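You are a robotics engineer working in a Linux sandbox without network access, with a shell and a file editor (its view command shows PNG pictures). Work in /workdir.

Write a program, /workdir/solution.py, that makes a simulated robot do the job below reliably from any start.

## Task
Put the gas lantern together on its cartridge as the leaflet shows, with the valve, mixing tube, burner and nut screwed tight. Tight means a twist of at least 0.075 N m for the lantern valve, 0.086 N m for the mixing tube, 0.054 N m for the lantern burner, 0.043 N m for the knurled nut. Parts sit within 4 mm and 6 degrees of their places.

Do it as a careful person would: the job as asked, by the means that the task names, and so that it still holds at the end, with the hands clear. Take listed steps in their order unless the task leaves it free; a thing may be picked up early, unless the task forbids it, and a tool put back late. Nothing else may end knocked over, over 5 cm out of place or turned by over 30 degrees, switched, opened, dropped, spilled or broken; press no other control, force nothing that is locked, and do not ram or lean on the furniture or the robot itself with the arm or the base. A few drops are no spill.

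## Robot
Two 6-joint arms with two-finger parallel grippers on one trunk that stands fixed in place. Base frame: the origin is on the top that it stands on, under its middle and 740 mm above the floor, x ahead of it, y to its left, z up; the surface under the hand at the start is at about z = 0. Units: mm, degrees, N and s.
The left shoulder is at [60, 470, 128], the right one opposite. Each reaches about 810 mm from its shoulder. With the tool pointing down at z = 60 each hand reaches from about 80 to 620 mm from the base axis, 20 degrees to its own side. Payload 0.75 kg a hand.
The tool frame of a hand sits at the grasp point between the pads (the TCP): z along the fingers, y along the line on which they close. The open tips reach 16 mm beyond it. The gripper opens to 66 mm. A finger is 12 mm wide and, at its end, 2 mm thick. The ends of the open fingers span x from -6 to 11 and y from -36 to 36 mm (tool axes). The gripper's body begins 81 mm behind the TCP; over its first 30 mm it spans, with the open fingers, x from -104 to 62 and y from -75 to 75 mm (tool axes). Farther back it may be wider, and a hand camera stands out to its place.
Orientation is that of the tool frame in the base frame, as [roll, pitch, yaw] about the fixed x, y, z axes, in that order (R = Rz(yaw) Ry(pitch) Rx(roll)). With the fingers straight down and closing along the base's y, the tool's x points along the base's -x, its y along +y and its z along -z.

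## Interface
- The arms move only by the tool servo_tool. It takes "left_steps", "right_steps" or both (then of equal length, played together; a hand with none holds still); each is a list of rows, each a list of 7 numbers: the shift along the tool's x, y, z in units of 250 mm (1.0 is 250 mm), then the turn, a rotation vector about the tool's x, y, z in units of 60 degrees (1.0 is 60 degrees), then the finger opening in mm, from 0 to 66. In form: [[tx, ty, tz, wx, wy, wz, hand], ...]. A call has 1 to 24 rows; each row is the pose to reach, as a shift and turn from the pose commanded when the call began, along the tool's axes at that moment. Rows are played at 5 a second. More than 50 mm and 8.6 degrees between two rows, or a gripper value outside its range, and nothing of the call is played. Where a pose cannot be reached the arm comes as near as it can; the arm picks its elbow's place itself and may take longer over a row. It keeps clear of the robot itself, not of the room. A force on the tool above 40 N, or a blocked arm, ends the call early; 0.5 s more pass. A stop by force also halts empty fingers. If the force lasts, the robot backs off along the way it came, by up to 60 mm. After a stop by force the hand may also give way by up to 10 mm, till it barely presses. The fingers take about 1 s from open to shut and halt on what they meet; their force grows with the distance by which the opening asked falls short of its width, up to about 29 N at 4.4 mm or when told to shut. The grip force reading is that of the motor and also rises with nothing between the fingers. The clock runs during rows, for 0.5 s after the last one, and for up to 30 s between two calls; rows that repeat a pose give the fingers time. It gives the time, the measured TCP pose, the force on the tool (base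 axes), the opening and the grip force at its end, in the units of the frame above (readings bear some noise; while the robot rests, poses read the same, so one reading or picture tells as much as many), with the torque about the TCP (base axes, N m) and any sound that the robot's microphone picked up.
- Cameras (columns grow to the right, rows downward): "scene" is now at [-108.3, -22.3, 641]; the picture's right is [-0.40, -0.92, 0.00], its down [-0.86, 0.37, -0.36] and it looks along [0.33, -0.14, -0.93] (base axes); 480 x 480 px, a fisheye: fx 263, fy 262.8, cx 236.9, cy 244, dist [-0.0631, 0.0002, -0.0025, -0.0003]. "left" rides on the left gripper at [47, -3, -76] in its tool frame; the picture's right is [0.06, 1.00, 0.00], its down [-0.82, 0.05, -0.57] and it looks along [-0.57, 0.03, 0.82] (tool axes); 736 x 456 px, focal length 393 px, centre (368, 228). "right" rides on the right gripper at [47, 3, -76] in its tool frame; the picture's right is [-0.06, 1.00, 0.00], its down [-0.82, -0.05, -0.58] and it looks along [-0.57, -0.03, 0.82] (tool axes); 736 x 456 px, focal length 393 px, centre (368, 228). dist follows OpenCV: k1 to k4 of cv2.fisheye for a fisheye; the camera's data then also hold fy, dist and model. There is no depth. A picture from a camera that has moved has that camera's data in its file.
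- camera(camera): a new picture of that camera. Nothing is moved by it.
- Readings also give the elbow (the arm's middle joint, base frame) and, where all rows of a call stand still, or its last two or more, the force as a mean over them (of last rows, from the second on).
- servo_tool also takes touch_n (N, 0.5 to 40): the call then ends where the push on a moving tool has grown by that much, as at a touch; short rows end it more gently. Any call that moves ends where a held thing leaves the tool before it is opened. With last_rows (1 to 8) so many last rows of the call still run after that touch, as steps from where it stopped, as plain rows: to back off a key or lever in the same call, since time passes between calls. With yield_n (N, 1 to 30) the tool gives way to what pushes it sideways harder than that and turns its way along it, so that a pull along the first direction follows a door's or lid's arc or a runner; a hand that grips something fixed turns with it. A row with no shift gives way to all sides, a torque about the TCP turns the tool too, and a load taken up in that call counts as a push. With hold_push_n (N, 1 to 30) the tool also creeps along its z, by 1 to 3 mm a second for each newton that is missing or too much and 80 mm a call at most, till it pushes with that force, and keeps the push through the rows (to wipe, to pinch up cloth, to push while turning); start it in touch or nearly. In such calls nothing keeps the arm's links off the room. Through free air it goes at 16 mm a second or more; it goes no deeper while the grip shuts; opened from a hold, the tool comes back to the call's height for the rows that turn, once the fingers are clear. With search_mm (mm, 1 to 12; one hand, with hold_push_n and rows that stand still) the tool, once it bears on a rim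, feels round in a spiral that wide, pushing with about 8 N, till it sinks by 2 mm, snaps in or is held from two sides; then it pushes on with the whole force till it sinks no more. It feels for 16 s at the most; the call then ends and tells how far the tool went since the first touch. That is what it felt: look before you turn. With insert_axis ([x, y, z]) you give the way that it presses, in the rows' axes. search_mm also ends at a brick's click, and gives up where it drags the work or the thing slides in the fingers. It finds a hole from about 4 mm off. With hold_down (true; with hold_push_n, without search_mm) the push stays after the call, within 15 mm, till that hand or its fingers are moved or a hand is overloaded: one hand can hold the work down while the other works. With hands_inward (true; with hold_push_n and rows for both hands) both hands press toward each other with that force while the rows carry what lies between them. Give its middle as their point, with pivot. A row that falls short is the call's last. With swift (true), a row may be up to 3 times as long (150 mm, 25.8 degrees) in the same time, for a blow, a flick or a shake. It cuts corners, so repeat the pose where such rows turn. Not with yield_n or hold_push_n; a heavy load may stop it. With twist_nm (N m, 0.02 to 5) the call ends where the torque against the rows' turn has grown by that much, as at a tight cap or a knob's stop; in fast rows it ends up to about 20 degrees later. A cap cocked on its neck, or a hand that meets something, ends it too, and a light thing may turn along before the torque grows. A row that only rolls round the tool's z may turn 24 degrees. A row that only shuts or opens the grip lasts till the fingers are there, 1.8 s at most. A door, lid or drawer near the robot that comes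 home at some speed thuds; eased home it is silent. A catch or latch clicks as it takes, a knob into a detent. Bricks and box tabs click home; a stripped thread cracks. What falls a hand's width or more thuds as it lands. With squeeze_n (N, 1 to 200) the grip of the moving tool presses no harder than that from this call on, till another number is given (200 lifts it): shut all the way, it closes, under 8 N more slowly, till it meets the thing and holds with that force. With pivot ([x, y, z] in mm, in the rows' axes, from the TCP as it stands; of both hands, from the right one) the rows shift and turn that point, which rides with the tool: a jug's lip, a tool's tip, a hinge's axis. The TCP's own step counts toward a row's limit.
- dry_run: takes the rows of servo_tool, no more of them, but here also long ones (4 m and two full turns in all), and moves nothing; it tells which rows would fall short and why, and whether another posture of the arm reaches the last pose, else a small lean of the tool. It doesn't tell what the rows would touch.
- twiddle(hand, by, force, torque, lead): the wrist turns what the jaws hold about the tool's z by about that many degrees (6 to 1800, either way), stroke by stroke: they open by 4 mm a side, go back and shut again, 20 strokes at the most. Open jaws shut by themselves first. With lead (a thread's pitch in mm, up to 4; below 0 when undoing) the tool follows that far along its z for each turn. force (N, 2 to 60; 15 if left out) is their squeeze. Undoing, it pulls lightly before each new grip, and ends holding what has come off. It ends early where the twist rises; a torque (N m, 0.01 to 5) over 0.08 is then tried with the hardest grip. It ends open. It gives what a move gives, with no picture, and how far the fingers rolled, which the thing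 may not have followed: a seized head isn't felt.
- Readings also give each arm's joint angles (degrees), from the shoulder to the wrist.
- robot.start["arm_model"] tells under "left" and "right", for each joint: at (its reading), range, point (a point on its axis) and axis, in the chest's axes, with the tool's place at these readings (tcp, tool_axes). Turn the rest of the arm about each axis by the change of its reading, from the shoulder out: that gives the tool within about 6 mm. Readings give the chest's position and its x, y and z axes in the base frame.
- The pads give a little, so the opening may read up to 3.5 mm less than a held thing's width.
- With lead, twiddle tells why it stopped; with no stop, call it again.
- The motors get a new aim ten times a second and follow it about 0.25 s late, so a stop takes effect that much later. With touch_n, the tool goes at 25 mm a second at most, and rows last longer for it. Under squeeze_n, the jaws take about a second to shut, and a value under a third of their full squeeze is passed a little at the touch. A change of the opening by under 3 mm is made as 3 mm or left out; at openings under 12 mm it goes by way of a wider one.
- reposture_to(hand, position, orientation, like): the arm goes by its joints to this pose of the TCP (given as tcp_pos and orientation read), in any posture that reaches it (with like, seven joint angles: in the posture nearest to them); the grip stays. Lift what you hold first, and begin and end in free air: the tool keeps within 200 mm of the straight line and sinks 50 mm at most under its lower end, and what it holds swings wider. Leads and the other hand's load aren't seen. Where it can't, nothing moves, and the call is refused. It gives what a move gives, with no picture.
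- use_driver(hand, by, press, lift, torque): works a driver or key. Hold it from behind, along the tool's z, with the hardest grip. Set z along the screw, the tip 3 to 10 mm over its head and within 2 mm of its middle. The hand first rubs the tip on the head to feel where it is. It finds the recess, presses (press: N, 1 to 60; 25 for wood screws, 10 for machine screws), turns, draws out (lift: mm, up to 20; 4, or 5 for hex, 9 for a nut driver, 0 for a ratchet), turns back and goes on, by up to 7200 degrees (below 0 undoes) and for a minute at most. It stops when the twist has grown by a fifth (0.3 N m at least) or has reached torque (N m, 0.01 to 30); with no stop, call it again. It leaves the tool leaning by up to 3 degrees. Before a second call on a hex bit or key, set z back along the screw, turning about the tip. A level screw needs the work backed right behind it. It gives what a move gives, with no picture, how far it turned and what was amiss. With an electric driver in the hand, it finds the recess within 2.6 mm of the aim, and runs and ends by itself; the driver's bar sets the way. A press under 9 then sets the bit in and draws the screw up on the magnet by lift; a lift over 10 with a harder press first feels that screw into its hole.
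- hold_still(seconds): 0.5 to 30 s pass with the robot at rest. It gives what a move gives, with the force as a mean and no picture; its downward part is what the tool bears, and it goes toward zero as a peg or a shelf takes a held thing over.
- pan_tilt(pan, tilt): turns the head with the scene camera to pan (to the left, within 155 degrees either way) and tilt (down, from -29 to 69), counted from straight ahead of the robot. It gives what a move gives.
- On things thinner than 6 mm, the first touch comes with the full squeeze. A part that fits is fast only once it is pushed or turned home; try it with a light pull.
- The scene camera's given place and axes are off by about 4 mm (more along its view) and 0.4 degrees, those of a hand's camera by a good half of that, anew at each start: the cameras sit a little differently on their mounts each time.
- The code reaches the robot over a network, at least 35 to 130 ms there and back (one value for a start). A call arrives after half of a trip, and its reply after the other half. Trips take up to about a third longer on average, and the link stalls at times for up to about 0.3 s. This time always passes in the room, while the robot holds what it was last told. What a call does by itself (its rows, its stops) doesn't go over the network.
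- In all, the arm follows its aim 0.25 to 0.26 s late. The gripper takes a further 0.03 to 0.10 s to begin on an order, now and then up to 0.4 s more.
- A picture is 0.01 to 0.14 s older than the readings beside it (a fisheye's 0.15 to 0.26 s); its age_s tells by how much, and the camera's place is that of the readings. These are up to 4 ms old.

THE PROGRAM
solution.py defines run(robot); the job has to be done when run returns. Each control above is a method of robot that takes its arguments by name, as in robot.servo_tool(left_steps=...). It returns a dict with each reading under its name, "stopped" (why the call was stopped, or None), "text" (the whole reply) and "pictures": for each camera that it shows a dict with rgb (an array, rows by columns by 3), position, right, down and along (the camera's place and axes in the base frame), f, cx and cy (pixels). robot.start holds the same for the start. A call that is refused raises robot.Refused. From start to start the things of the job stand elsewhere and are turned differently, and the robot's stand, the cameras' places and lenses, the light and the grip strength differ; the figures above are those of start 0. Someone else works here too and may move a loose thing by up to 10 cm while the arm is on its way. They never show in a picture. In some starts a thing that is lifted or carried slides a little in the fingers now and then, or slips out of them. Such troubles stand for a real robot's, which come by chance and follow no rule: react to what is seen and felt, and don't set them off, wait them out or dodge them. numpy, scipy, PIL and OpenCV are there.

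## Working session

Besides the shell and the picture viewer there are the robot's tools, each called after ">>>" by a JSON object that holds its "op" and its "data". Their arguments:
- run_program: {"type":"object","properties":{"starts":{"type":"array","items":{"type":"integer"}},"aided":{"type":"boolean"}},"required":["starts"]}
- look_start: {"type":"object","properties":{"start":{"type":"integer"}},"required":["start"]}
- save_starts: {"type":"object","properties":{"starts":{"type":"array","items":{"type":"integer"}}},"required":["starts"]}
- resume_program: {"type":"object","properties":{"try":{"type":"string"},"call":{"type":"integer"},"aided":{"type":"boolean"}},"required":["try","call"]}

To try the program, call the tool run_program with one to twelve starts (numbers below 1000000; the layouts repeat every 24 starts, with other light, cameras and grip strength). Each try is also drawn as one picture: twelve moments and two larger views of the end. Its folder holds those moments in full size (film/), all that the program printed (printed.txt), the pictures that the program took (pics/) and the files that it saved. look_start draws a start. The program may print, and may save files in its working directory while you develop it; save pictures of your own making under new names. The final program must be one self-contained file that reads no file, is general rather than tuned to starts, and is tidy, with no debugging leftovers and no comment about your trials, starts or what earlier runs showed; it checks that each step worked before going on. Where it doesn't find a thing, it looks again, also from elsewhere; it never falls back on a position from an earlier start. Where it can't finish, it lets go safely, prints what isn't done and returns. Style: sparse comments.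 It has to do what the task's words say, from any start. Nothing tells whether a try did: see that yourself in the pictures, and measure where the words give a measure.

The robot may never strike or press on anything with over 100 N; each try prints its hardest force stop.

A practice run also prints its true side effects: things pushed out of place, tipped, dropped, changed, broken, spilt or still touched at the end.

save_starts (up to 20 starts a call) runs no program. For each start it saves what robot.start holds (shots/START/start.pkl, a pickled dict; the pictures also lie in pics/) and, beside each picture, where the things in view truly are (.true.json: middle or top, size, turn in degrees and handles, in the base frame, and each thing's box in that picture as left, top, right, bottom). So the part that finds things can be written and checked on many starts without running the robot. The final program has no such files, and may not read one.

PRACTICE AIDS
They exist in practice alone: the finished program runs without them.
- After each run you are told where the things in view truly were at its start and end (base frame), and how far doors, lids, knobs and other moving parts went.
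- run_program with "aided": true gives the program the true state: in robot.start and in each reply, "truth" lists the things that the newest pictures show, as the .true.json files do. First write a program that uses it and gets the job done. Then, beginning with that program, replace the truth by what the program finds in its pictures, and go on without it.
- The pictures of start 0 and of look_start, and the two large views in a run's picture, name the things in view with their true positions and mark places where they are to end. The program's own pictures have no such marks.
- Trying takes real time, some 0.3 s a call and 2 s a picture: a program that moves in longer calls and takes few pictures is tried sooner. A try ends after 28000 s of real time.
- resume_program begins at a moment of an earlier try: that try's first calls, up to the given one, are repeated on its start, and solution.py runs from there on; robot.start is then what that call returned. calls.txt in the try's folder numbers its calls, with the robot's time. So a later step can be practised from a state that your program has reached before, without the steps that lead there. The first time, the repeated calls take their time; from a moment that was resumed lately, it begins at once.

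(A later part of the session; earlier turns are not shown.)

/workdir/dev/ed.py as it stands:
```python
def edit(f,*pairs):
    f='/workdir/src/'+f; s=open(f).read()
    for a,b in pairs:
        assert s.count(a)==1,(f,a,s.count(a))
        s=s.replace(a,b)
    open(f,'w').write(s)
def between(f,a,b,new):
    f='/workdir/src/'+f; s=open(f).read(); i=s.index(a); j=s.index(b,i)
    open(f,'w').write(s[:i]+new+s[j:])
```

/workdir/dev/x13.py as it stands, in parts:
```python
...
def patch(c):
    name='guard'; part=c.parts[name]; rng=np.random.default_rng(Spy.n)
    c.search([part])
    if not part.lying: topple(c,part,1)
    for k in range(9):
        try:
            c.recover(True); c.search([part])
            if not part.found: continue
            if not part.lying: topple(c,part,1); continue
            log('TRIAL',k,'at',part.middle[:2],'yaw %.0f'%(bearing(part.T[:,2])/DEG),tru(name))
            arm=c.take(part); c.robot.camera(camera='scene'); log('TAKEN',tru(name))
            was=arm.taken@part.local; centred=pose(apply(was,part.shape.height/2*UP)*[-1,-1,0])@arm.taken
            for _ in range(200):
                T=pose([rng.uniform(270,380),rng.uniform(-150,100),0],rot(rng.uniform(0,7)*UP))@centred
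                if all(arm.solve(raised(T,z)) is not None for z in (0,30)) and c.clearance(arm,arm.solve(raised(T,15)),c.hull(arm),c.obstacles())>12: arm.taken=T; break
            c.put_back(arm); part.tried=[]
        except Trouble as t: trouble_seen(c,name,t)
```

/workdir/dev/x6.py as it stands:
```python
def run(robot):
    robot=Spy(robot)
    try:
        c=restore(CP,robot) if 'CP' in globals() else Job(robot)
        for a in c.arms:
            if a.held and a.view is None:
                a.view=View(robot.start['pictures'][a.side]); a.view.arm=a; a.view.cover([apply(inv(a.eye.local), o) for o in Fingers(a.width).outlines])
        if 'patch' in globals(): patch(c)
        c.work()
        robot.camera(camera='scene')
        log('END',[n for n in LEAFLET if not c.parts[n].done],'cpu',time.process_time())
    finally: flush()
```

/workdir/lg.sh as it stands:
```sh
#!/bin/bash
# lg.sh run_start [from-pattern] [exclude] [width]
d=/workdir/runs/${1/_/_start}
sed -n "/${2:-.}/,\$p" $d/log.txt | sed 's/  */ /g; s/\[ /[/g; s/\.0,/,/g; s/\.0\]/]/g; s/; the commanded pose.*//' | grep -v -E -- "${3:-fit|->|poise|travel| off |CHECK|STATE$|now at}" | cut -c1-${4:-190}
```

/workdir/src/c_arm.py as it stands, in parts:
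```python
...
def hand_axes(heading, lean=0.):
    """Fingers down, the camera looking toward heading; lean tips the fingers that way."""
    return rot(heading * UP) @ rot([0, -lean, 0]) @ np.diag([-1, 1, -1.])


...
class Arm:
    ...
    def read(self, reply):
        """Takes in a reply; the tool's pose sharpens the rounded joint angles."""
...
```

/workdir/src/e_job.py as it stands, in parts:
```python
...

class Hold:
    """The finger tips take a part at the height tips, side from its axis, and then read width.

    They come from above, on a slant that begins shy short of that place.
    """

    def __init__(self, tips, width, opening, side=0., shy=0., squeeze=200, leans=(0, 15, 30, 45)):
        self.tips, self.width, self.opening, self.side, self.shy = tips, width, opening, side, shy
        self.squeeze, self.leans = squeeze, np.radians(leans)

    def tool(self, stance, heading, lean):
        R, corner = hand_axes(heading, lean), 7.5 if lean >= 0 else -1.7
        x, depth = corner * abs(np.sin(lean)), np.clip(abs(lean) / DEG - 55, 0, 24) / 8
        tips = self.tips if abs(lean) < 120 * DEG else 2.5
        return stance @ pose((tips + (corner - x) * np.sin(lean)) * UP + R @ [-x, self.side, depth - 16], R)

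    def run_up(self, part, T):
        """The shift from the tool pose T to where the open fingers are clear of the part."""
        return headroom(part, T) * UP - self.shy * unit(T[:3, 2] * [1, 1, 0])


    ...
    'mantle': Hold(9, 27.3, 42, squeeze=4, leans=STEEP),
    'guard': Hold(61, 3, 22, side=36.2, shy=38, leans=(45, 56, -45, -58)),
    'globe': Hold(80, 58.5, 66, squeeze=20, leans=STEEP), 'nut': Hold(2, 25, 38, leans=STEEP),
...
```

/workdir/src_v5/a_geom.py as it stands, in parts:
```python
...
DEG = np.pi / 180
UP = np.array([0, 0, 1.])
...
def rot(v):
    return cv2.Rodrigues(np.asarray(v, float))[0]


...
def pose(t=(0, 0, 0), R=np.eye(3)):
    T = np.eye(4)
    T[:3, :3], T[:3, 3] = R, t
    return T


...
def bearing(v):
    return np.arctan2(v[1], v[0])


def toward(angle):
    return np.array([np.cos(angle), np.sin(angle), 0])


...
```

```bash
cd /workdir && ./lg.sh 045_32 . "travel|fit|->|poise|now at|hover|CHECK|STATE$" 150 | sed '/plan globe/,$d' | head -100
```

```text
[373] plan guard 28.8 left [45. -86.83 -75.41] 
[380] down miss [-0.08 -0.98 3.6 ]
[386] closed [0.04 1.54 -1.11] width 3.0
[389] held [49.76 -36.82 57.8 ] [-43.46 0.79] width 3.0 T([265, -128] z[30, 104] y-104.0 t1 @389)
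[389] no room to topple guard
[394] TOPPLED guard T([269, -127] z[0, 72] y-93.0 t0 @394)
[397] plan guard 28.4 left [45. -85.9 -75.74] 
[401] TROUBLE guard it is not where it was < patch topple take straddle confirm w [15.9, 65.9]
[402] truth T([244, -62] z[0, 72] y-92.0 t0 @402) T([177, 52] z[0, 95] y-90.0 t0 @402)
[406] plan guard 25.6 right [45. 51.25 78.58] 
[413] down miss [-0.24 2.39 2.9 ]
[419] closed [-0.76 -0.31 -0.57] width 3.0
[422] held [52.11 -35.1 57.54] [-44.64 -0.36] width 3.0 T([229, -78] z[30, 103] y-100.0 t0 @422)
[429] TOPPLED guard T([257, -85] z[-15, 90] y3.0 t90 @429)
[432] STATE guard LYING [254.3 -82.77]
[432] TRIAL 2 at [254.3 -82.77] yaw 94 T([257, -85] z[-15, 90] y3.0 t90 @432)
[432] plan guard 15.8 left [-58. 194. 14.27] lying
[438] down miss [-0.07 0.38 0.23]
[443] closed [0.49 -0.83 2.77] width 1.5
[446] held [-58.81 -35.54 55.12] [52.89 -0.38] width 1.5 T([263, -81] z[22, 125] y0.0 t86 @446)
[447] TAKEN T([263, -81] z[22, 125] y0.0 t86 @447)
[460] STATE guard LYING [355.24 7.83]
[460] TRIAL 3 at [355.24 7.83] yaw 85 T([359, 5] z[-9, 85] y-5.0 t90 @460)
[460] plan guard 16.7 left [-45. 194. 14.25] lying
[466] down miss [1.7 -0.49 1.19]
[472] closed [-0.33 -0.17 0.05] width 3.3
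[475] held [-46.02 -33.62 61.14] [42.56 -1.78] width 3.3 T([366, 20] z[22, 114] y-5.0 t87 @475)
[476] TAKEN T([365, 21] z[21, 114] y-5.0 t87 @476)
[490] STATE guard LYING [363.71 70.08]
[490] TRIAL 4 at [363.71 70.08] yaw 133 T([367, 68] z[-3, 79] y43.0 t90 @490)
[490] plan guard 13.5 left [-58. 166. 14.29] lying
[495] down miss [-2.24 0.67 -1.95]
[501] closed [-0.05 1.39 0. ] width 0.0
[503] TROUBLE guard the fingers did not get hold of it < patch take close_on w [21.8, 65.9]
[504] truth T([370, 61] z[-8, 82] y35.0 t90 @504) T([177, 52] z[0, 95] y-90.0 t0 @504)
[508] STATE guard LYING [366.2 63.64]
[508] TRIAL 5 at [366.2 63.64] yaw 125 T([370, 61] z[-8, 82] y35.0 t90 @508)
[508] plan guard 11.2 left [-58. 194. 14.29] lying
[513] down miss [-2.04 1.36 -1.74]
[520] closed [0.93 -0.46 0.57] width 2.6
[523] held [-56.35 -40.16 51.26] [54.08 3.28] width 2.6 T([369, 68] z[29, 117] y30.0 t88 @523)
[524] TAKEN T([369, 68] z[29, 117] y30.0 t88 @524)
[537] STATE guard LYING [340.29 -54.55]
[537] TRIAL 6 at [340.29 -54.55] yaw 117 T([343, -57] z[-5, 81] y27.0 t90 @537)
[537] plan guard 19.0 left [-58. 180. 14.29] lying
[543] down miss [0.23 0.37 0.25]
[548] closed [-1.03 -0.8 0.9 ] width 1.5
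[551] held [-59.04 -37.58 54.22] [55.36 1.35] width 1.5 T([340, -55] z[28, 119] y26.0 t88 @551)
[552] TAKEN T([340, -55] z[27, 119] y26.0 t88 @552)
[565] STATE guard LYING [378.63 74.49]
[565] TRIAL 7 at [378.63 74.49] yaw 171 T([382, 72] z[-14, 90] y81.0 t90 @565)
[565] plan guard 7.0 left [-58. 180. 14.29] lying
[570] down miss [-0.67 0.59 -1.41]
[576] closed [0.23 0.61 -0.89] width 1.9
[579] held [-59.75 -35.58 51.42] [55.74 -0.23] width 1.9 T([376, 74] z[19, 128] y82.0 t88 @579)
[580] TAKEN T([376, 74] z[19, 128] y82.0 t88 @580)
[592] STATE guard LYING [339.45 37.6 ]
[592] TRIAL 8 at [339.45 37.6 ] yaw 91 T([342, 35] z[-15, 91] y0.0 t90 @592)
[592] plan guard 16.4 left [-45. 194. 14.29] lying
[597] down miss [-0.16 0.25 -0.81]
[604] closed [-0.06 -0.18 -0.08] width 3.3
[607] held [-45.74 -37.12 60.44] [43.55 1.05] width 3.3 T([347, 50] z[13, 121] y0.0 t88 @607)
[608] TAKEN T([347, 50] z[13, 121] y0.0 t88 @608)
[625] STATE guard LYING [288.66 73.23]
[625] plan guard 11.6 left [-58. 194. 14.3] lying
[630] down miss [-1.17 0.42 -1.93]
[637] closed [1.17 -0.52 -1.28] width 2.6
[640] held [-57.36 -39.26 49.95] [55.38 2.59] width 2.6 T([293, 80] z[19, 126] y28.0 t88 @640)
[640] vantage 1.04 [-36.71 -51.08 0. ] 0
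[643] vantage True True foot [-36.44 -49.88 276.58] lag1 -2.1 q6 94.7 Mz -0.16 w 2.6 in [-57.62 -39.27 50.07] [55.39 2.59] T([132, 2] z[276, 349] y149
[650] gate foot [0.76 0.06 121.49] lag1 -0.0 q6 64.0 Mz 0.06 w 2.6
[656] gate foot [-1.39 -0.87 118.75] lag1 0.0 q6 63.3 Mz 0.1 w 2.6
[658] rests foot [-0.69 -1.63 119.21] lag1 0.2 q6 63.3 Mz 0.09 w 2.6
[662] inspect [0.15 -1.58 0.48] [-0.03 -0.05] T([169, 50] z[119, 191] y149.0 t0 @662) T([177, 52] z[0, 95] y-90.0 t0 @662)
```

```bash
cd /workdir && python3 - <<'E'
exec(open('dev/ed.py').read())
between('e_job.py','class Hold:','    def run_up','''class Hold:
    """The finger tips take a part at the height tips, side and past from its axis, and then read width.

    They come from above, on a slant that begins shy short of that place.
    """

    def __init__(self, tips, width, opening, side=0., past=0., shy=0., squeeze=200, leans=(0, 15, 30, 45)):
        self.tips, self.width, self.opening, self.side, self.past, self.shy = tips, width, opening, side, past, shy
        self.squeeze, self.leans = squeeze, np.radians(leans)

    def tool(self, stance, heading, lean):
        R, corner = hand_axes(heading, lean), 7.5 if lean >= 0 else -1.7
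        x, depth = corner * abs(np.sin(lean)), np.clip(abs(lean) / DEG - 55, 0, 24) / 8
        height = (self.tips if abs(lean) < 120 * DEG else 5.5) + (corner - x) * np.sin(lean)
        place = height * UP + self.past * np.sign(lean) * toward(heading)
        return stance @ pose(place + R @ [-x, self.side, depth - 16], R)

''')
edit('e_job.py',("Hold(61, 3, 22, side=36.2, shy=38,","Hold(58, 3, 22, side=36.2, past=9, shy=38,"))
s=open('dev/x13.py').read()
s=s.replace("rot(rng.uniform(0,7)*UP))@centred","rot((rng.uniform(-1.2,.5)+(k%3==0)*3-bearing(was[:,2]))*UP))@centred").replace("range(9)","range(11)")
open('dev/x13.py','w').write(s)
E
python3 dev/mk.py runs/043_start39 mantle && ./build.sh src/z_debug.py dev/cp.py dev/x13.py dev/x6.py
```

```text
['[363] CHECKPOINT mantle_held\n', '[379] CHECKPOINT mantle\n']
```

>>> {"op": "resume_program", "data": {"try": "043_start39", "call": 379, "aided": true}}

```text
start 39: the program ran to its end; ended at 2299 s after 686 calls; force stops 0; side effects: none; picture: runs/046_start39/film.png
truly, at the start (base frame, mm): globe seat middle [16.0, 174.0, 8.0], turned -92.0 degrees; mesh mantle middle [278.0, 282.0, 15.0], turned -77.0 degrees; wire guard middle [265.0, -148.0, 36.0], turned -94.0 degrees; glass globe middle [247.0, -299.0, 50.0], turned -87.0 degrees; heat shield middle [167.0, -145.0, 7.0], turned -81.0 degrees; lantern hood middle [68.0, -281.0, 13.0], turned -77.0 degrees; lantern valve middle [30.0, 84.0, 22.0], turned -84.0 degrees; mixing tube middle [379.0, 48.0, 28.0], turned -58.0 degrees; lantern burner middle [229.0, 271.0, 47.0], turned -109.0 degrees; knurled nut middle [75.0, -56.0, 10.0], turned -109.0 degrees; lantern leaflet middle [477.0, -209.0, 133.0], turned -99.0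 degrees; jet holder middle [250.0, 120.0, 6.0], turned -94.0 degrees; gas cartridge middle [178.0, 0.0, 48.0], turned -90.0 degrees
truly, at the end (base frame, mm): globe seat middle [168.0, -2.0, 124.0], turned -75.0 degrees; wire guard middle [169.0, -1.0, 155.0], turned -171.0 degrees; glass globe middle [169.0, -3.0, 169.0], turned -53.0 degrees; lantern hood middle [168.0, -2.0, 237.0], turned -160.0 degrees; lantern valve middle [159.0, -6.0, 108.0], turned -63.0 degrees; knurled nut middle [167.0, -2.0, 259.0], turned -139.0 degrees; lantern leaflet middle [477.0, -210.0, 133.0], turned -99.0 degrees; jet holder middle [250.0, 120.0, 6.0], turned -94.0 degrees
globe: stopped in row 5 (right hand): the held thing left the tool; the commanded pose is now the measured one
The lantern is put together.
```

```bash
cd /workdir && ./lg.sh 046_39 . "travel|fit|->|poise|now at|miss|CHECK|STATE|TAKEN" 140 | sed '/plan globe/,$d' | head -80
```

```text
[379] plan guard 27.3 left [45. -101.6 -77.08] 
[394] closed [1.37 1.21 -1.01] width 3.2
[397] held [51.99 -36.08 56.35] [-44.45 0.16] width 3.2 T([272, -127] z[31, 104] y-103.0 t1 @397)
[397] no room to topple guard
[402] TOPPLED guard T([294, -253] z[-11, 87] y54.0 t90 @402)
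[405] TRIAL 0 at [294.18 -249.53] yaw -36 T([294, -253] z[-11, 87] y54.0 t90 @405)
[405] plan guard -6.8 right [124. -14.] lying
[418] closed [0.13 -0.57 0.43] width 2.2
[421] held [-1.26 -35.76 9.29] [-53.39 1.63] width 2.0 T([294, -247] z[15, 122] y57.0 t93 @421)
[430] TROUBLE guard it had fallen awkwardly and was laid down elsewhere < patch take w [26.2, 21.8]
[431] truth T([256, -124] z[-11, 87] y-3.0 t90 @431) T([178, -1] z[0, 95] y-87.0 t0 @431)
[436] TRIAL 1 at [254.95 -121.73] yaw -92 T([256, -124] z[-11, 87] y-3.0 t90 @436)
[436] plan guard -6.0 right [-58. 166. -42.93] lying
[448] closed [-1.1 0.73 -0.63] width 4.0
[451] held [-58.87 -36.27 50.27] [54.79 0.33] width 2.8 T([258, -128] z[13, 114] y-4.0 t86 @451)
[465] TRIAL 2 at [250.88 -110.05] yaw -92 T([252, -113] z[-7, 84] y-2.0 t90 @465)
[465] plan guard 2.6 right [-58. 166. -42.93] lying
[477] closed [1.25 -0.45 0.72] width 3.2
[480] held [-60.49 -39.24 46.05] [58.19 2.7 ] width 2.8 T([258, -119] z[18, 114] y-5.0 t89 @480)
[494] TRIAL 3 at [293.05 46.48] yaw -42 T([296, 43] z[-7, 84] y47.0 t90 @494)
[494] plan guard 12.1 right [-58. 180. -42.9] lying
[507] closed [-0.39 1.59 1. ] width 3.5
[510] held [-54.87 -37.88 46.81] [52.06 2.88] width 2.0 T([300, 41] z[16, 113] y43.0 t86 @510)
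[525] TRIAL 4 at [287.96 56.27] yaw -44 T([291, 53] z[-9, 85] y45.0 t90 @525)
[525] plan guard 14.1 right [-45. 194. -42.89] lying
[539] closed [1. 0.15 2.03] width 3.5
[542] held [-47.7 -30.19 55.67] [42.34 -3.72] width 3.2 T([298, 39] z[20, 114] y47.0 t87 @542)
[557] TRIAL 5 at [302.91 46.06] yaw -65 T([305, 43] z[-8, 84] y25.0 t90 @557)
[557] plan guard 15.0 right [-45. 180. -42.89] lying
[571] closed [1.17 -0.19 -0.52] width 4.0
[574] held [-49.19 -33.87 52.62] [44.97 -1.17] width 4.0 T([312, 28] z[22, 113] y26.0 t90 @574)
[589] TRIAL 6 at [312.68 22.54] yaw -61 T([315, 19] z[-7, 83] y28.0 t90 @589)
[589] plan guard 13.7 right [-45. 194. -42.89] lying
[602] closed [0.34 0.87 0.91] width 3.8
[605] held [-47.66 -29.35 56.14] [42.11 -4.4 ] width 3.2 T([316, 4] z[17, 112] y31.0 t86 @605)
[620] TRIAL 7 at [309.21 24. ] yaw -60 T([311, 21] z[-7, 83] y29.0 t90 @620)
[620] plan guard 13.7 right [-45. 194. -42.88] lying
[634] closed [0.08 0.34 -0.6 ] width 3.5
[637] held [-45.46 -35. 54.86] [41.74 0.05] width 3.0 T([315, 5] z[15, 112] y27.0 t87 @637)
[652] TRIAL 8 at [308.37 25.11] yaw -63 T([311, 21] z[-7, 83] y26.0 t90 @652)
[652] plan guard 14.9 right [-45. 180. -42.9] lying
[664] closed [0.01 0.13 0.77] width 3.5
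[667] held [-45.93 -33.54 54.96] [41.7 -1.18] width 3.0 T([317, 7] z[21, 112] y27.0 t87 @667)
[682] TRIAL 9 at [306.67 24.99] yaw -67 T([309, 22] z[-7, 83] y23.0 t90 @682)
[682] plan guard 14.9 right [-45. 180. -42.89] lying
[695] closed [0.76 -0.25 0.24] width 4.5
[698] held [-46.7 -29.43 59.64] [41.17 -5.01] width 3.8 T([312, 8] z[14, 113] y26.0 t86 @698)
[713] TRIAL 10 at [298.72 25.29] yaw -62 T([301, 22] z[-5, 81] y27.0 t90 @713)
[713] plan guard 14.9 right [-45. 180. -42.88] lying
[727] closed [-0.33 0.7 0.89] width 4.0
[730] held [-46.36 -30.27 58.2 ] [41.24 -3.95] width 3.5 T([304, 9] z[17, 112] y30.0 t86 @730)
[745] plan guard 14.9 right [-45. 180. -42.88] lying
[757] closed [0.01 -0.31 0.11] width 4.2
[760] held [-47.09 -36.22 52.35] [43.86 1.11] width 4.0 T([315, 13] z[13, 120] y25.0 t89 @760)
[760] vantage 0.70 [-62.82 3.16 0. ] 0
[763] vantage True True foot [-65.53 5.95 270.99] lag1 -0.4 q6 120.4 Mz 0.09 w 3.5 in [-43.16 -36.85 55.84] [40.17 1.42] T([105, 4] z[268, 3
[771] gate foot [0.14 0.11 123.05] lag1 -0.1 q6 100.1 Mz -0.02 w 3.5
[774] gate foot [0.1 0.29 119.45] lag1 -0.0 q6 99.4 Mz -0.06 w 3.5
[776] rests foot [0.01 0.55 119.35] lag1 0.3 q6 99.4 Mz 0.05 w 3.5
[780] inspect [1. 1.75 -0.51] [-0.92 -0.23] T([170, -1] z[119, 191] y-168.0 t0 @780) T([178, -1] z[0, 95] y-87.0 t0 @780)
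```

```bash
cd /workdir && ls && wc -l src/*.py && cat final.sh build.sh && ls runs | tail -20
```

```text
__pycache__
build.sh
dev
final.sh
lg.sh
mont.py
pics
runs
shots
solution.py
src
src_v1
src_v2
src_v3
src_v4
src_v5
start0
  244 src/a_geom.py
  280 src/b_vision.py
  242 src/c_arm.py
  430 src/d_cell.py
  556 src/e_job.py
   94 src/z_debug.py
 1846 total
#!/bin/bash
cd /workdir
{ cat src/[a-y]_*.py | grep -v '#D$'; printf '\n\ndef run(robot):\n    Job(robot).work()\n'; } > solution.py
python3 -m py_compile solution.py
#!/bin/bash
cd /workdir; cat src/[a-y]_*.py "$@" > solution.py; python3 -m py_compile solution.py
038_start42
039_start25
040_start25
041_start25
042_start25
043_start32
043_start33
043_start35
043_start36
043_start38
043_start39
043_start40
043_start41
043_start43
043_start44
043_start45
043_start46
044_start36
045_start32
046_start39
```

```bash
cd /workdir && cat src/a_geom.py src/b_vision.py
```

```text
"""Puts the gas lantern together on its cartridge.

The outlines of the parts are fitted to the hand cameras' pictures. One filter follows where the parts
are and how far the arms truly lie from their readings; the arms are steered by that estimate.
Lengths are in mm, angles in radians, poses are 4 x 4 matrices.
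"""
from itertools import product

import cv2
import numpy as np

DEG = np.pi / 180
UP = np.array([0, 0, 1.])


# ---------------------------------------------------------------- poses

def rot(v):
    return cv2.Rodrigues(np.asarray(v, float))[0]


def rotvec(R):
    v = np.array([R[2, 1] - R[1, 2], R[0, 2] - R[2, 0], R[1, 0] - R[0, 1]]) / 2
    s, c = np.linalg.norm(v), (np.trace(R) - 1) / 2
    return v * np.arctan2(s, c) / max(s, 1e-12) if c > -.99 else cv2.Rodrigues(R)[0].ravel()


def pose(t=(0, 0, 0), R=np.eye(3)):
    T = np.eye(4)
    T[:3, :3], T[:3, 3] = R, t
    return T


def inv(T):
    return pose(-T[:3, :3].T @ T[:3, 3], T[:3, :3].T)


def apply(T, P):
    return P @ T[:3, :3].T + T[:3, 3]


def moved(T, d):
    """T shifted by d[:3] and turned about its own origin by d[3:]."""
    return pose(T[:3, 3] + d[:3], rot(d[3:]) @ T[:3, :3])


def gap(A, B):
    """The move that takes B to A."""
    return np.r_[A[:3, 3] - B[:3, 3], rotvec(A[:3, :3] @ B[:3, :3].T)]


def raised(T, z):
    return pose(z * UP) @ T


def skew(v):
    return np.array([[0, -v[2], v[1]], [v[2], 0, -v[0]], [-v[1], v[0], 0]])


def unit(v):
    return v / np.maximum(np.linalg.norm(v, axis=-1, keepdims=True), 1e-9)


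def bearing(v):
    return np.arctan2(v[1], v[0])


def toward(angle):
    return np.array([np.cos(angle), np.sin(angle), 0])


def wrap(angle, period=2 * np.pi):
    return (angle + period / 2) % period - period / 2


def squared(columns):
    u, _, vt = np.linalg.svd(np.array(columns, float).T)
    return u @ vt


def spread(xy=0., z=0., tilt=0., yaw=0.):
    """Standard deviations of a pose, from mm and degrees."""
    return np.array([xy, xy, z, tilt * DEG, tilt * DEG, yaw * DEG])


# ---------------------------------------------------------------- shapes

class Lathe:
    """A body of revolution, from closed anticlockwise (r, z) outlines; marks are further circles."""

    def __init__(self, *outlines, marks=(), crease=25, clear=False):
        corners, sides = [], []
        for line in outlines:
            line = np.array(line, float)
            run = np.roll(line, -1, 0) - line
            normal = unit(np.c_[run[:, 1], -run[:, 0]])
            for i, (r, z) in enumerate(line):
                if r > 0:
                    sharp = normal[i] @ normal[i - 1] < np.cos(crease * DEG)
                    corners.append([r, z, *normal[i - 1], *normal[i], sharp])
                if r > 0 or run[i, 0] > 0:
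                    sides.append([r, z, *run[i], *normal[i]])
        corners += [[r, z, nr, nz, nr, nz, 1] for r, z, nr, nz in marks]
        self.corners, self.sides, self.clear = np.array(corners), np.array(sides), clear
        self.radius, self.height = self.corners[:, :2].max(0)

    def hides(self, P, eye):
        hit = np.zeros(len(P), bool)
        if self.clear:
            return hit
        D = eye - P
        r, z, dr, dz = self.sides.T[:4]
        dz = np.where(np.abs(dz) < 1e-3, 1e-3, dz)
        a0, a1 = r + dr / dz * (P[:, 2:] - z), dr / dz * D[:, 2:]
        A = (D[:, :2] ** 2).sum(1)[:, None] - a1 ** 2
        B = (P[:, :2] * D[:, :2]).sum(1)[:, None] - a0 * a1
        disc = B * B - A * ((P[:, :2] ** 2).sum(1)[:, None] - a0 ** 2)
        for sign in (1, -1):
            t = (-B + sign * np.sqrt(np.maximum(disc, 0))) / np.where(np.abs(A) < 1e-9, 1e-9, A)
            along = (P[:, 2:] + t * D[:, 2:] - z) / dz
            hit |= ((disc > 0) & (t > 0) & (t < 1) & (along >= 0) & (along <= 1)).any(1)
        return hit

    def edges(self, eye, step):
        """Points and tangents of the creases and silhouettes that are seen from eye."""
        rows = []
        for i, (r, z, ar, az, br, bz, sharp) in enumerate(self.corners):
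            n = max(10, int(2 * np.pi * r / step))
            a = (np.arange(n) + .37 * i) * 2 * np.pi / n
            out = eye[0] * np.cos(a) + eye[1] * np.sin(a) - r
            front, back = out * ar + (eye[2] - z) * az > 0, out * br + (eye[2] - z) * bz > 0
            a = a[front | back if sharp else front != back]
            rows.append(np.column_stack([a, np.tile([r, z, 0, 1, 0, ar + br, az + bz], (len(a), 1))]))
        for r, z, dr, dz, nr, nz in self.sides[self.sides[:, 4] > 1e-3]:
            cos = (r - nz * (eye[2] - z) / nr) / max(np.hypot(*eye[:2]), 1e-6)
            n = int(np.hypot(dr, dz) / step + .5)
            if abs(cos) < 1 and n:
                rows += [[[bearing(eye) + sign * np.arccos(cos), r + k * dr, z + k * dz, dr, 0, dz, nr, nz]]
                         for sign in (1, -1) for k in (np.arange(n) + .5) / n]
        a, r, z, tr, ta, tz, nr, nz = np.vstack(rows).T
        c, s = np.cos(a), np.sin(a)
        P = np.c_[r * c, r * s, z]
        seen = ~self.hides(P + .15 * unit(np.c_[nr * c, nr * s, nz]), eye)
        return P[seen], unit(np.c_[tr * c - ta * s, tr * s + ta * c, tz])[seen]


def along_segments(A, B, step):
    n = (np.linalg.norm(B - A, axis=1) / step).astype(int)
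    i = np.repeat(np.arange(len(A)), n)
    share = (np.arange(len(i)) - np.repeat(np.cumsum(n) - n, n) + 1) / (n[i] + 1)
    return A[i] + share[:, None] * (B - A)[i], unit(B - A)[i], i


class Prisms:
    """Convex solids, each given as (number of corners, angle of the first, (r, z) sections)."""

    def __init__(self, *solids):
        lines, self.solids = [], []
        for n, first, sections in solids:
            a = first * DEG + np.arange(n) * 2 * np.pi / n
            rings = [np.c_[r * np.cos(a), r * np.sin(a), np.full(n, z)] for r, z in sections]
            walls = [unit(np.cross(np.roll(lo, -1, 0) - lo, hi - lo)) for lo, hi in zip(rings, rings[1:])]
            faces = [np.tile(-UP, (n, 1))] + walls + [np.tile(UP, (n, 1))]
            for k, ring in enumerate(rings):
                lines += zip(ring, np.roll(ring, -1, 0), faces[k], faces[k + 1])
            for k, wall in enumerate(walls):
                lines += zip(rings[k], rings[k + 1], np.roll(wall, 1, 0), wall)
            N = np.vstack(walls + [UP, -UP])
            self.solids.append((N, (N * np.vstack(rings[:-1] + [rings[-1][0], rings[0][0]])).sum(1)))
        self.lines = np.array(lines)
        self.radius, self.height = np.hypot(*self.lines[:, 0, :2].T).max(), self.lines[:, 0, 2].max()

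    def hides(self, P, eye):
        hit = np.zeros(len(P), bool)
        for N, level in self.solids:
            rate = (eye - P) @ N.T
            t = (level - P @ N.T) / np.where(np.abs(rate) < 1e-9, 1e-9, rate)
            hit |= np.maximum(np.where(rate < 0, t, 0).max(1), 0) < np.minimum(np.where(rate >= 0, t, 1).min(1), 1)
        return hit

    def edges(self, eye, step):
        lines = self.lines[((eye - self.lines[:, :1]) * self.lines[:, 2:]).sum(2).max(1) > 0]
        P, T, i = along_segments(lines[:, 0], lines[:, 1], step)
        seen = ~self.hides(P + .15 * (lines[i, 2] + lines[i, 3]), eye)
        return P[seen], T[seen]


class Joined:
    """Two shapes as one."""

    def __init__(self, a, b):
        self.pairs, self.radius, self.height = ((a, b), (b, a)), max(a.radius, b.radius), max(a.height, b.height)

    def hides(self, P, eye):
        return np.any([shape.hides(P, eye) for shape, _ in self.pairs], 0)

    def edges(self, eye, step):
        rows = [np.hstack(shape.edges(eye, step)) for shape, _ in self.pairs]
        return np.hsplit(np.vstack([r[~other.hides(r[:, :3], eye)] for r, (_, other) in zip(rows, self.pairs)]), 2)


class Fingers:
    """The fingers' sharp edges and their outlines in the tool frame, at one opening."""
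    LINES = np.array([[(7.5, .09, 16), (-1.66, .01, 16)], [(-1.66, .01, 16), (-23.5, 6.04, -45)],
                      [(8.4, 2.51, 15), (15.73, 17.8, -20.97)]])
    OUTLINE = np.array([(7.5, 0, 16.5), (-3, 0, 16.5), (-27, 6.5, -48), (-27, 60, -48), (30, 60, -48),
                        (29, 18, -45), (19.5, 20, -36), (7.5, 1.5, 16.5)])
    radius, height = 30, 0

    def __init__(self, width):
        self.lines = np.vstack([(self.LINES + [0, width / 2, 0]) * [1, s, 1] for s in (1, -1)])
        self.outlines = [(self.OUTLINE + [0, width / 2, 0]) * [1, s, 1] for s in (1, -1)]

    def edges(self, eye, step):
        return along_segments(self.lines[:, 0], self.lines[:, 1], step)[:2]


def wire(r, z):
    return [(r + 1.7 * np.cos(a), z + 1.7 * np.sin(a)) for a in np.arange(8) * np.pi / 4]


SHAPES = {
    'cartridge': Lathe([(0, 0), (56.8, 0), (56.8, 2.1), (57.1, 2.1), (57.1, 11.7), (54.2, 11.7), (54.2, 55.8),
                        (49.3, 67), (36.2, 76.5), (17, 81.3), (17, 85.7), (4.8, 85.7), (4.8, 91.6), (3.9, 94.7),
                        (0, 94.7)], marks=[(11.85, 85.7, 0, 1)], crease=40),
    'valve': Lathe([(0, 0), (15.2, 0), (16, 1), (16, 28.6), (15.1, 30), (7.8, 30), (7.8, 42.7), (7.5, 43.7),
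                    (4.1, 43.7), (4.1, 20), (0, 20)], crease=30),
    'holder': Prisms((4, 45, [(31.2, 0), (31.2, 11.7)]), (6, 0, [(6.5, 11.7), (6.5, 22.4), (4.2, 24.9)])),
    'jet': Joined(Prisms((6, 0, [(6.44, 9.15), (6.44, 18.6), (4.08, 20.45)])),
                  Lathe([(0, 0), (3.93, 0), (3.93, 9.05), (0, 9.05)])),
    'seat': Lathe([(8.45, 0), (41.9, 0), (41.9, 14.45), (39.9, 14.45), (39.9, 2.1), (33, 2.1), (33, 8.5),
                   (31.4, 8.5), (31.4, 2.1), (8.45, 2.1)]),
    'tube': Lathe([(0, 0), (13.75, 0), (13.75, 23.2), (12.05, 27.7), (6.95, 29.9), (6.95, 45.9), (4.7, 45.9),
                   (4.7, 52.9), (3.9, 54.7), (0, 54.7)], crease=28),
    'burner': Lathe([(0, 0), (11.9, 0), (11.9, 16.8), (11, 18.5), (3, 18.5), (3, 92.6), (1.95, 94), (0, 94)],
                    marks=[(3, 84.4, 1, 0)], crease=35),
    'mantle': Lathe([(3.5, 0), (8.4, 0), (14, 5), (14, 23.8), (9.9, 30), (3.5, 30)], crease=30),
    'guard': Lathe(wire(36.2, 1.7), wire(36.2, 38), wire(36.2, 70.2)),
    'globe': Lathe([(27.5, 0), (29.9, 0), (29.9, 99.8), (27.5, 99.8)], clear=True),
    'shield': Lathe([(3.35, 0), (32.5, 0), (32.5, 2), (11.1, 3.5), (11.1, 12.8), (9.9, 13.5), (3.35, 13.5)]),
    'hood': Lathe([(3.45, 0), (47.1, 0), (47.1, 1.4), (18, 12.7), (18, 22.7), (16, 24.8), (3.45, 24.8)]),
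    'nut': Lathe([(0, 0), (12.9, 0), (12.9, 13.1), (10.3, 17), (5.5, 19.6), (0, 20)],
                 marks=[(12.9, 13.1, 1, .5)], crease=60),
}


# ---------------------------------------------------------------- pictures

class View:
    """One picture; points are given in its camera's frame."""

    def __init__(self, picture):
        self.picture, self.rgb = picture, np.ascontiguousarray(picture['rgb'])
        self.f, self.centre = float(picture['f']), np.array([picture['cx'], picture['cy']], np.float32) - .5
        self.dist = picture.get('dist')
        self.given = pose(picture['position'], squared([picture['right'], picture['down'], picture['along']]))
        self.size = np.array(self.rgb.shape[1::-1])
        self.smooth = cv2.GaussianBlur(self.rgb.astype(np.float32), (0, 0), .7)
        self.blind = np.ones(self.rgb.shape[:2], np.uint8)
        self.blind[3:-3, 3:-3] = 0
        self.maps = None

    def halved(self):
        half = View(dict(self.picture, rgb=cv2.resize(self.rgb, None, fx=.5, fy=.5, interpolation=cv2.INTER_AREA),
                         **{key: self.picture[key] / 2 for key in ('f', 'cx', 'cy')}))
        half.blind |= self.blind[::2, ::2]
        return half

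    def greens(self):
        """The picture's green tint alone, in which glass stands out."""
        r, g, b = cv2.GaussianBlur(self.smooth + 8, (0, 0), 1).transpose(2, 0, 1)
        tint = g / np.sqrt(r * b)
        green = View(dict(self.picture, rgb=np.dstack([100 * (tint / np.median(tint)) ** 8] * 3)))
        green.blind = self.blind
        return green

    def project(self, X):
        u = X[..., :2] / np.maximum(X[..., 2:], 1)
        if self.dist is not None:
            r = np.maximum(np.linalg.norm(u, axis=-1, keepdims=True), 1e-6)
            a = np.arctan(r)
            u = u / r * a * (1 + a * a * (float(self.dist[0]) + a * a * float(self.dist[1] + self.dist[2])))
        return u * self.f + self.centre

    def pixel(self, u):
        u = np.clip(u + .5, 0, self.size - 1).astype(np.int32)
        return u[..., 1], u[..., 0]

    def tint(self, X):
        r, g, b = np.log(self.smooth[self.pixel(self.project(X))] + 8).T
        return np.c_[(r + g + b) / 3, r - b, g - (r + b) / 2]

    def cover(self, outlines):
        mask = np.zeros_like(self.blind)
        for X in outlines:
            cv2.fillPoly(mask, [self.project(X).round().astype(np.int32)], 1)
        self.blind |= cv2.dilate(mask, np.ones((11, 11), np.uint8))

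    def outline(self, shape, T, pixels, others=()):
        """A shape's edge samples: points, picture points and normals, and which of them are in sight."""
        P, tangent = shape.edges(inv(T)[:3, 3], pixels * np.linalg.norm(apply(T, shape.height / 2 * UP)) / self.f)
        X = apply(T, P)
        u = self.project(X)
        run = unit(self.project(apply(T, P + .1 * tangent)) - u)
        # Edges that fall on one another count once.
        free = np.zeros(len(X), bool)
        free[np.unique(np.round(u / (.6 * pixels)) @ [1, 1e4], return_index=True)[1]] = True
        free &= X[:, 2] > 20
        for other, S in others:
            free[free] = ~other.hides(apply(inv(S), X[free]), inv(S)[:3, 3])
        return X[free], u[free], (run[:, ::-1] * [1, -1])[free], self.blind[self.pixel(u[free])] == 0

    def edge_maps(self):
        """Edge strength, for each of eight directions."""
        if self.maps is None:
            coarse = self.dist is None
            image = cv2.GaussianBlur(np.sqrt(self.rgb.astype(np.float32) + 8) * 20, (0, 0), 1.1 if coarse else .6)
            gx, gy = cv2.Sobel(image, -1, 1, 0) / 8, cv2.Sobel(image, -1, 0, 1) / 8
            e = np.array([np.linalg.norm(gx * float(np.cos(a)) + gy * float(np.sin(a)), axis=2)
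                          for a in np.arange(8) * np.pi / 8])
            e = np.maximum(e - .8 * np.roll(e, 4, 0), 0)
            self.maps = np.array([cv2.GaussianBlur(m, (0, 0), 1.2 if coarse else .5) for m in e / (e + 3)])
            self.maps -= .8 * cv2.GaussianBlur(self.maps.mean(0), (0, 0), 5)
            self.maps[:, self.blind > 0] = .03
        return self.maps

    def match(self, u, normal, reach):
        """Offset and strength of the best edge along each normal."""
        d = np.arange(-reach - .5, reach + .75, .5)
        line = u[:, None] + d[:, None] * normal[:, None]
        aside = (normal[:, ::-1] * [-1, 1])[:, None]
        rgb = sum(cv2.remap(self.smooth, (line + k * aside).astype(np.float32), None, cv2.INTER_LINEAR,
                            borderMode=cv2.BORDER_REPLICATE) for k in (-1.5, 0, 1.5)) / 3
        g = np.linalg.norm(rgb[:, 2:] - rgb[:, :-2], axis=2) * np.sqrt(40 / (rgb.mean((1, 2)) + 15))[:, None]
        a, b, c, d = g[:, :-2], g[:, 1:-1], g[:, 2:], d[2:-2]
        peak = np.where((b >= a) & (b > c), b, 0)
        j = np.argmax(peak / (peak + 6) * np.exp(-.5 * (d / (.6 * reach)) ** 2), 1)
        a, b, c, peak = (m[np.arange(len(u)), j] for m in (a, b, c, peak))
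        return d[j] + .5 * np.clip(.5 * (a - c) / np.minimum(a - 2 * b + c, -1e-6), -.5, .5), peak

    def slopes(self, X, normal, T):
        """How the edge points move along their normals with the pose."""
        g = np.c_[normal, -(normal * X[:, :2]).sum(1) / X[:, 2]] * self.f / X[:, 2:]
        return np.c_[g, np.cross(X - T[:3, 3], g)]


def samples(n):
    """Evenly scattered points in the six-dimensional cube from -1 to 1."""
    return 2 * ((.5 + np.arange(n)[:, None] * 1.1127756842787055 ** -np.arange(1, 7)) % 1) - 1


def scan(view, shape, T, cov, others=(), keep=3):
    """Tries the poses that cov allows around T; gives the best few as (score, pose)."""
    X, _, normal, _ = view.outline(shape, T, 4 if view.dist is None else 2, others)
    if len(X) < 12:
        return []
    pick = np.linspace(0, len(X) - 1, min(len(X), 130)).astype(int)
    X, normal = X[pick], normal[pick]
    root = np.linalg.cholesky(cov + 1e-12 * np.eye(6))
    _, pixels, axes = np.linalg.svd(view.slopes(X, normal, T) @ root / np.sqrt(len(X)), full_matrices=False)
    cells = np.maximum(pixels * (2.2 if view.dist is None else 4), 1)
    z = 2.4 * samples(int(min(np.prod(cells), 30000))) * (cells > 1)
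    moves = (z @ axes @ root.T).astype(np.float32)
    direction = np.round(np.arctan2(normal[:, 1], normal[:, 0]) * 8 / np.pi).astype(int) % 8
    levers = np.array([np.c_[np.eye(3), -skew(x - T[:3, 3])] for x in X], np.float32).reshape(-1, 6).T
    shifts, score = [], []
    for chunk in np.array_split(moves, len(moves) // 3000 + 1):
        u = view.project(X.astype(np.float32) + (chunk @ levers).reshape(len(chunk), -1, 3))
        score.append(view.edge_maps()[(direction, *view.pixel(u))].mean(1))
        shifts.append(u[:, ::16])
    score, shifts, best = np.concatenate(score), np.concatenate(shifts), []
    while len(best) < keep and score.max() > -1:
        i = np.argmax(score)
        best.append((score[i], moved(T, moves[i].astype(float))))
        score[np.abs(shifts - shifts[i]).max((1, 2)) < 6] = -1
    return best


class Fit:
    """A shape's pose fitted to a picture's edges from start, under the prior (mean, cov)."""

    def __init__(self, view, shape, start, mean, cov, others=()):
        self.T, self.score, self.count, self.share = start, 0., 0, 0.
        prior = np.linalg.inv(cov + 1e-12 * np.eye(6))
        for reach in (6, 4, 3, 2.5, 2.5):
            X, u, normal, seen = view.outline(shape, self.T, 3.5, others)
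            if seen.sum() < 15:
                return
            off, strength = view.match(u[seen], normal[seen], reach)
            J, d = view.slopes(X[seen], normal[seen], self.T), np.zeros(6)
            for _ in range(3):
                w = (strength > 1.5) * strength / (strength + 6) / (1 + ((J @ d - off) * 5 / reach) ** 2)
                self.info = J.T @ (J * w[:, None])
                d = np.linalg.solve(self.info + prior, J.T @ (w * off) - prior @ gap(self.T, mean))
            self.T, miss = moved(self.T, d), J @ d - off
        self.slope = J.T @ (w * miss)
        self.count, self.share = seen.sum(), seen.mean()
        self.score = np.mean(strength / (strength + 3) * np.exp(-.5 * (miss / .7) ** 2))
        self.merit = self.score * self.share ** .3 - .004 * gap(self.T, mean) @ prior @ gap(self.T, mean)


# Brightness, red against blue and green of each part, relative to the table.
TINTS = {
    'cartridge': (-.1, 1, .02), 'valve': (-.64, .44, .1), 'holder': (-.21, .67, .07), 'seat': (-.8, -.13, .3),
    'tube': (-.47, 1.09, .3), 'burner': (-.08, .03, 0), 'mantle': (.12, .07, 0), 'guard': (-.03, .01, 0),
    'globe': (-.12, -.01, .03), 'shield': (0, .04, 0), 'hood': (-.71, -.13, .3), 'nut': (-.29, 1.06, .3),
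    'jet': (-.3, .8, .2),
}
CIRCLE = np.array([toward(a) for a in np.arange(12) * np.pi / 6])


def off_colour(view, name, T, table):
    """How badly the colours in and around a part at T suit that part standing on the table."""
    shape, wanted = SHAPES[name], np.array(TINTS[name])
    around = np.median(view.tint(apply(T, CIRCLE * (shape.radius + 14))), 0)
    inside = view.tint(apply(T, CIRCLE * shape.radius / 2 + UP * min(shape.height / 2, 15))).mean(0)
    z = np.r_[(inside - around - wanted) / (np.array([.1, .025, .012]) + .18 * np.abs(wanted) + .03 * abs(wanted[1])),
              (around - table) / [.2, .12 if name == 'cartridge' else .03, .02]]
    return np.log1p(z @ z / 6)


def novelties(view, first, table):
    """The places on the table where a scene picture shows something that the first one did not, as (strength, spot)."""
    spots = np.mgrid[-55:520:5, -540:540:5, 10:11].T[0]
    X = apply(inv(view.given), spots.reshape(-1, 3))
    now = view.tint(X)
    new = np.minimum(*(np.linalg.norm((now - old) * [1, 1, 4], axis=1) for old in (first.tint(X), table)))
    new = cv2.GaussianBlur(np.minimum(new, .4).reshape(spots.shape[:2]), (0, 0), 1.5)
    peaks = (new == cv2.dilate(new, np.ones((9, 9)))) & (new > .06)
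    return list(zip(new[peaks], spots[peaks] * [1., 1, 0]))


def find_leaflet(view, table):
    """The pose of the middle of the leaflet's foot, y pointing to its back; None if it isn't seen."""
    grey = np.log(view.smooth.mean(2) + 8) - table[0]
    pale = cv2.morphologyEx((grey > .17).astype(np.uint8), cv2.MORPH_CLOSE, np.ones((5, 5), np.uint8))
    bare = np.abs(grey + .15) < .3
    x, v, dx, dv = np.array([(x, 0, 0, 1) for x in np.linspace(-195, 195, 11)]
                            + [(s * 210, v, -s, 0) for s in (1, -1) for v in range(15, 200, 30)]).T
    best = np.eye(4)
    for step, span, turns, margin in ((14, 650, np.arange(0, 360, 4), 14), (3, 24, np.arange(-5, 6), 6)):
        rims = [np.c_[x + k * dx, (v + k * dv) * .45, np.maximum(v + k * dv, 0) * .89] for k in (margin, -margin)]
        spots = best[:3, 3] + np.mgrid[-span:span:step, -span:span:step, :1].reshape(3, -1).T
        top = 0
        for R in [rot(turn * DEG * UP) @ best[:3, :3] for turn in turns]:
            facing = spots[unit(spots) @ R[:, 1] > .4]
            inner, outer = (view.pixel(view.project(apply(inv(view.given), facing[:, None] + rim @ R.T)))
                            for rim in rims)
            score = (pale[inner] * bare[outer]).mean(1)
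            if score.max(initial=0) > top:
                top, best = score.max(), pose(facing[np.argmax(score)], R)
    return best if top > .55 else None


# ---------------------------------------------------------------- estimate

class Filter:
    """Kalman filter over the errors of all frames."""

    def __init__(self, frames=26):
        self.x, self.P, self.used = np.zeros(6 * frames), np.zeros((6 * frames, 6 * frames)), 0

    def claim(self):
        self.used += 6
        return slice(self.used - 6, self.used)

    def forget(self, slot, sigma):
        self.x[slot] = self.P[slot] = self.P[:, slot] = 0
        self.loosen(slot, sigma)

    def loosen(self, slot, sigma):
        root = np.diag(sigma) if sigma.ndim == 1 else sigma
        self.P[slot, slot] += root @ root.T

    def relative(self, eye, frame):
        """The frame's pose as seen from eye, and its slopes with the state."""
        (A, JA), (B, JB) = eye.locate(), frame.locate()
        J, R = JB - JA, A[:3, :3].T
        return inv(A) @ B, np.vstack([R @ (J[:3] - skew(B[:3, 3]) @ J[3:]), R @ J[3:]])

    def absorb(self, eye, frame, fit, noise, gate=np.inf):
        """Takes a fit in, unless it disagrees with the estimate by more than gate."""
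        damp = np.linalg.inv(np.eye(6) + fit.info @ noise)
        info, slope, before = damp @ fit.info, damp @ fit.slope, self.x.copy()
        for _ in range(3):
            T, H = self.relative(eye, frame)
            cov = H @ self.P @ H.T
            gain = np.linalg.inv(np.eye(6) + info @ cov)
            pull = gain @ (info @ (gap(T, fit.T) - H @ (self.x - before)) + slope)
            self.x = before - self.P @ H.T @ pull
        self.surprise = pull @ (cov + noise) @ pull
        if self.surprise > gate:
            self.x = before
            return False
        self.P -= self.P @ H.T @ gain @ info @ H @ self.P
        self.P = (self.P + self.P.T) / 2
        return True


class Frame:
    """An uncertain pose in a parent frame."""

    def __init__(self, est, parent=None, T=np.eye(4), sigma=np.zeros(6)):
        self.est, self.slot = est, est.claim()
        self.put(parent, T, sigma)

    def put(self, parent, T, sigma):
        self.parent, self.rest = parent, T
        self.est.forget(self.slot, sigma)

    @property
    def local(self):
        return moved(self.rest, self.est.x[self.slot])

    @property
    def T(self):
        return self.locate()[0]

    def locate(self):
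        """The pose in the base frame, and the twist that each state gives it."""
        T, J = self.parent.locate() if self.parent else (np.eye(4), np.zeros((6, len(self.est.x))))
        R, T = T[:3, :3], T @ self.local
        J[:, self.slot] = np.block([[R, skew(T[:3, 3]) @ R], [np.zeros((3, 3)), R]])
        return T, J
```

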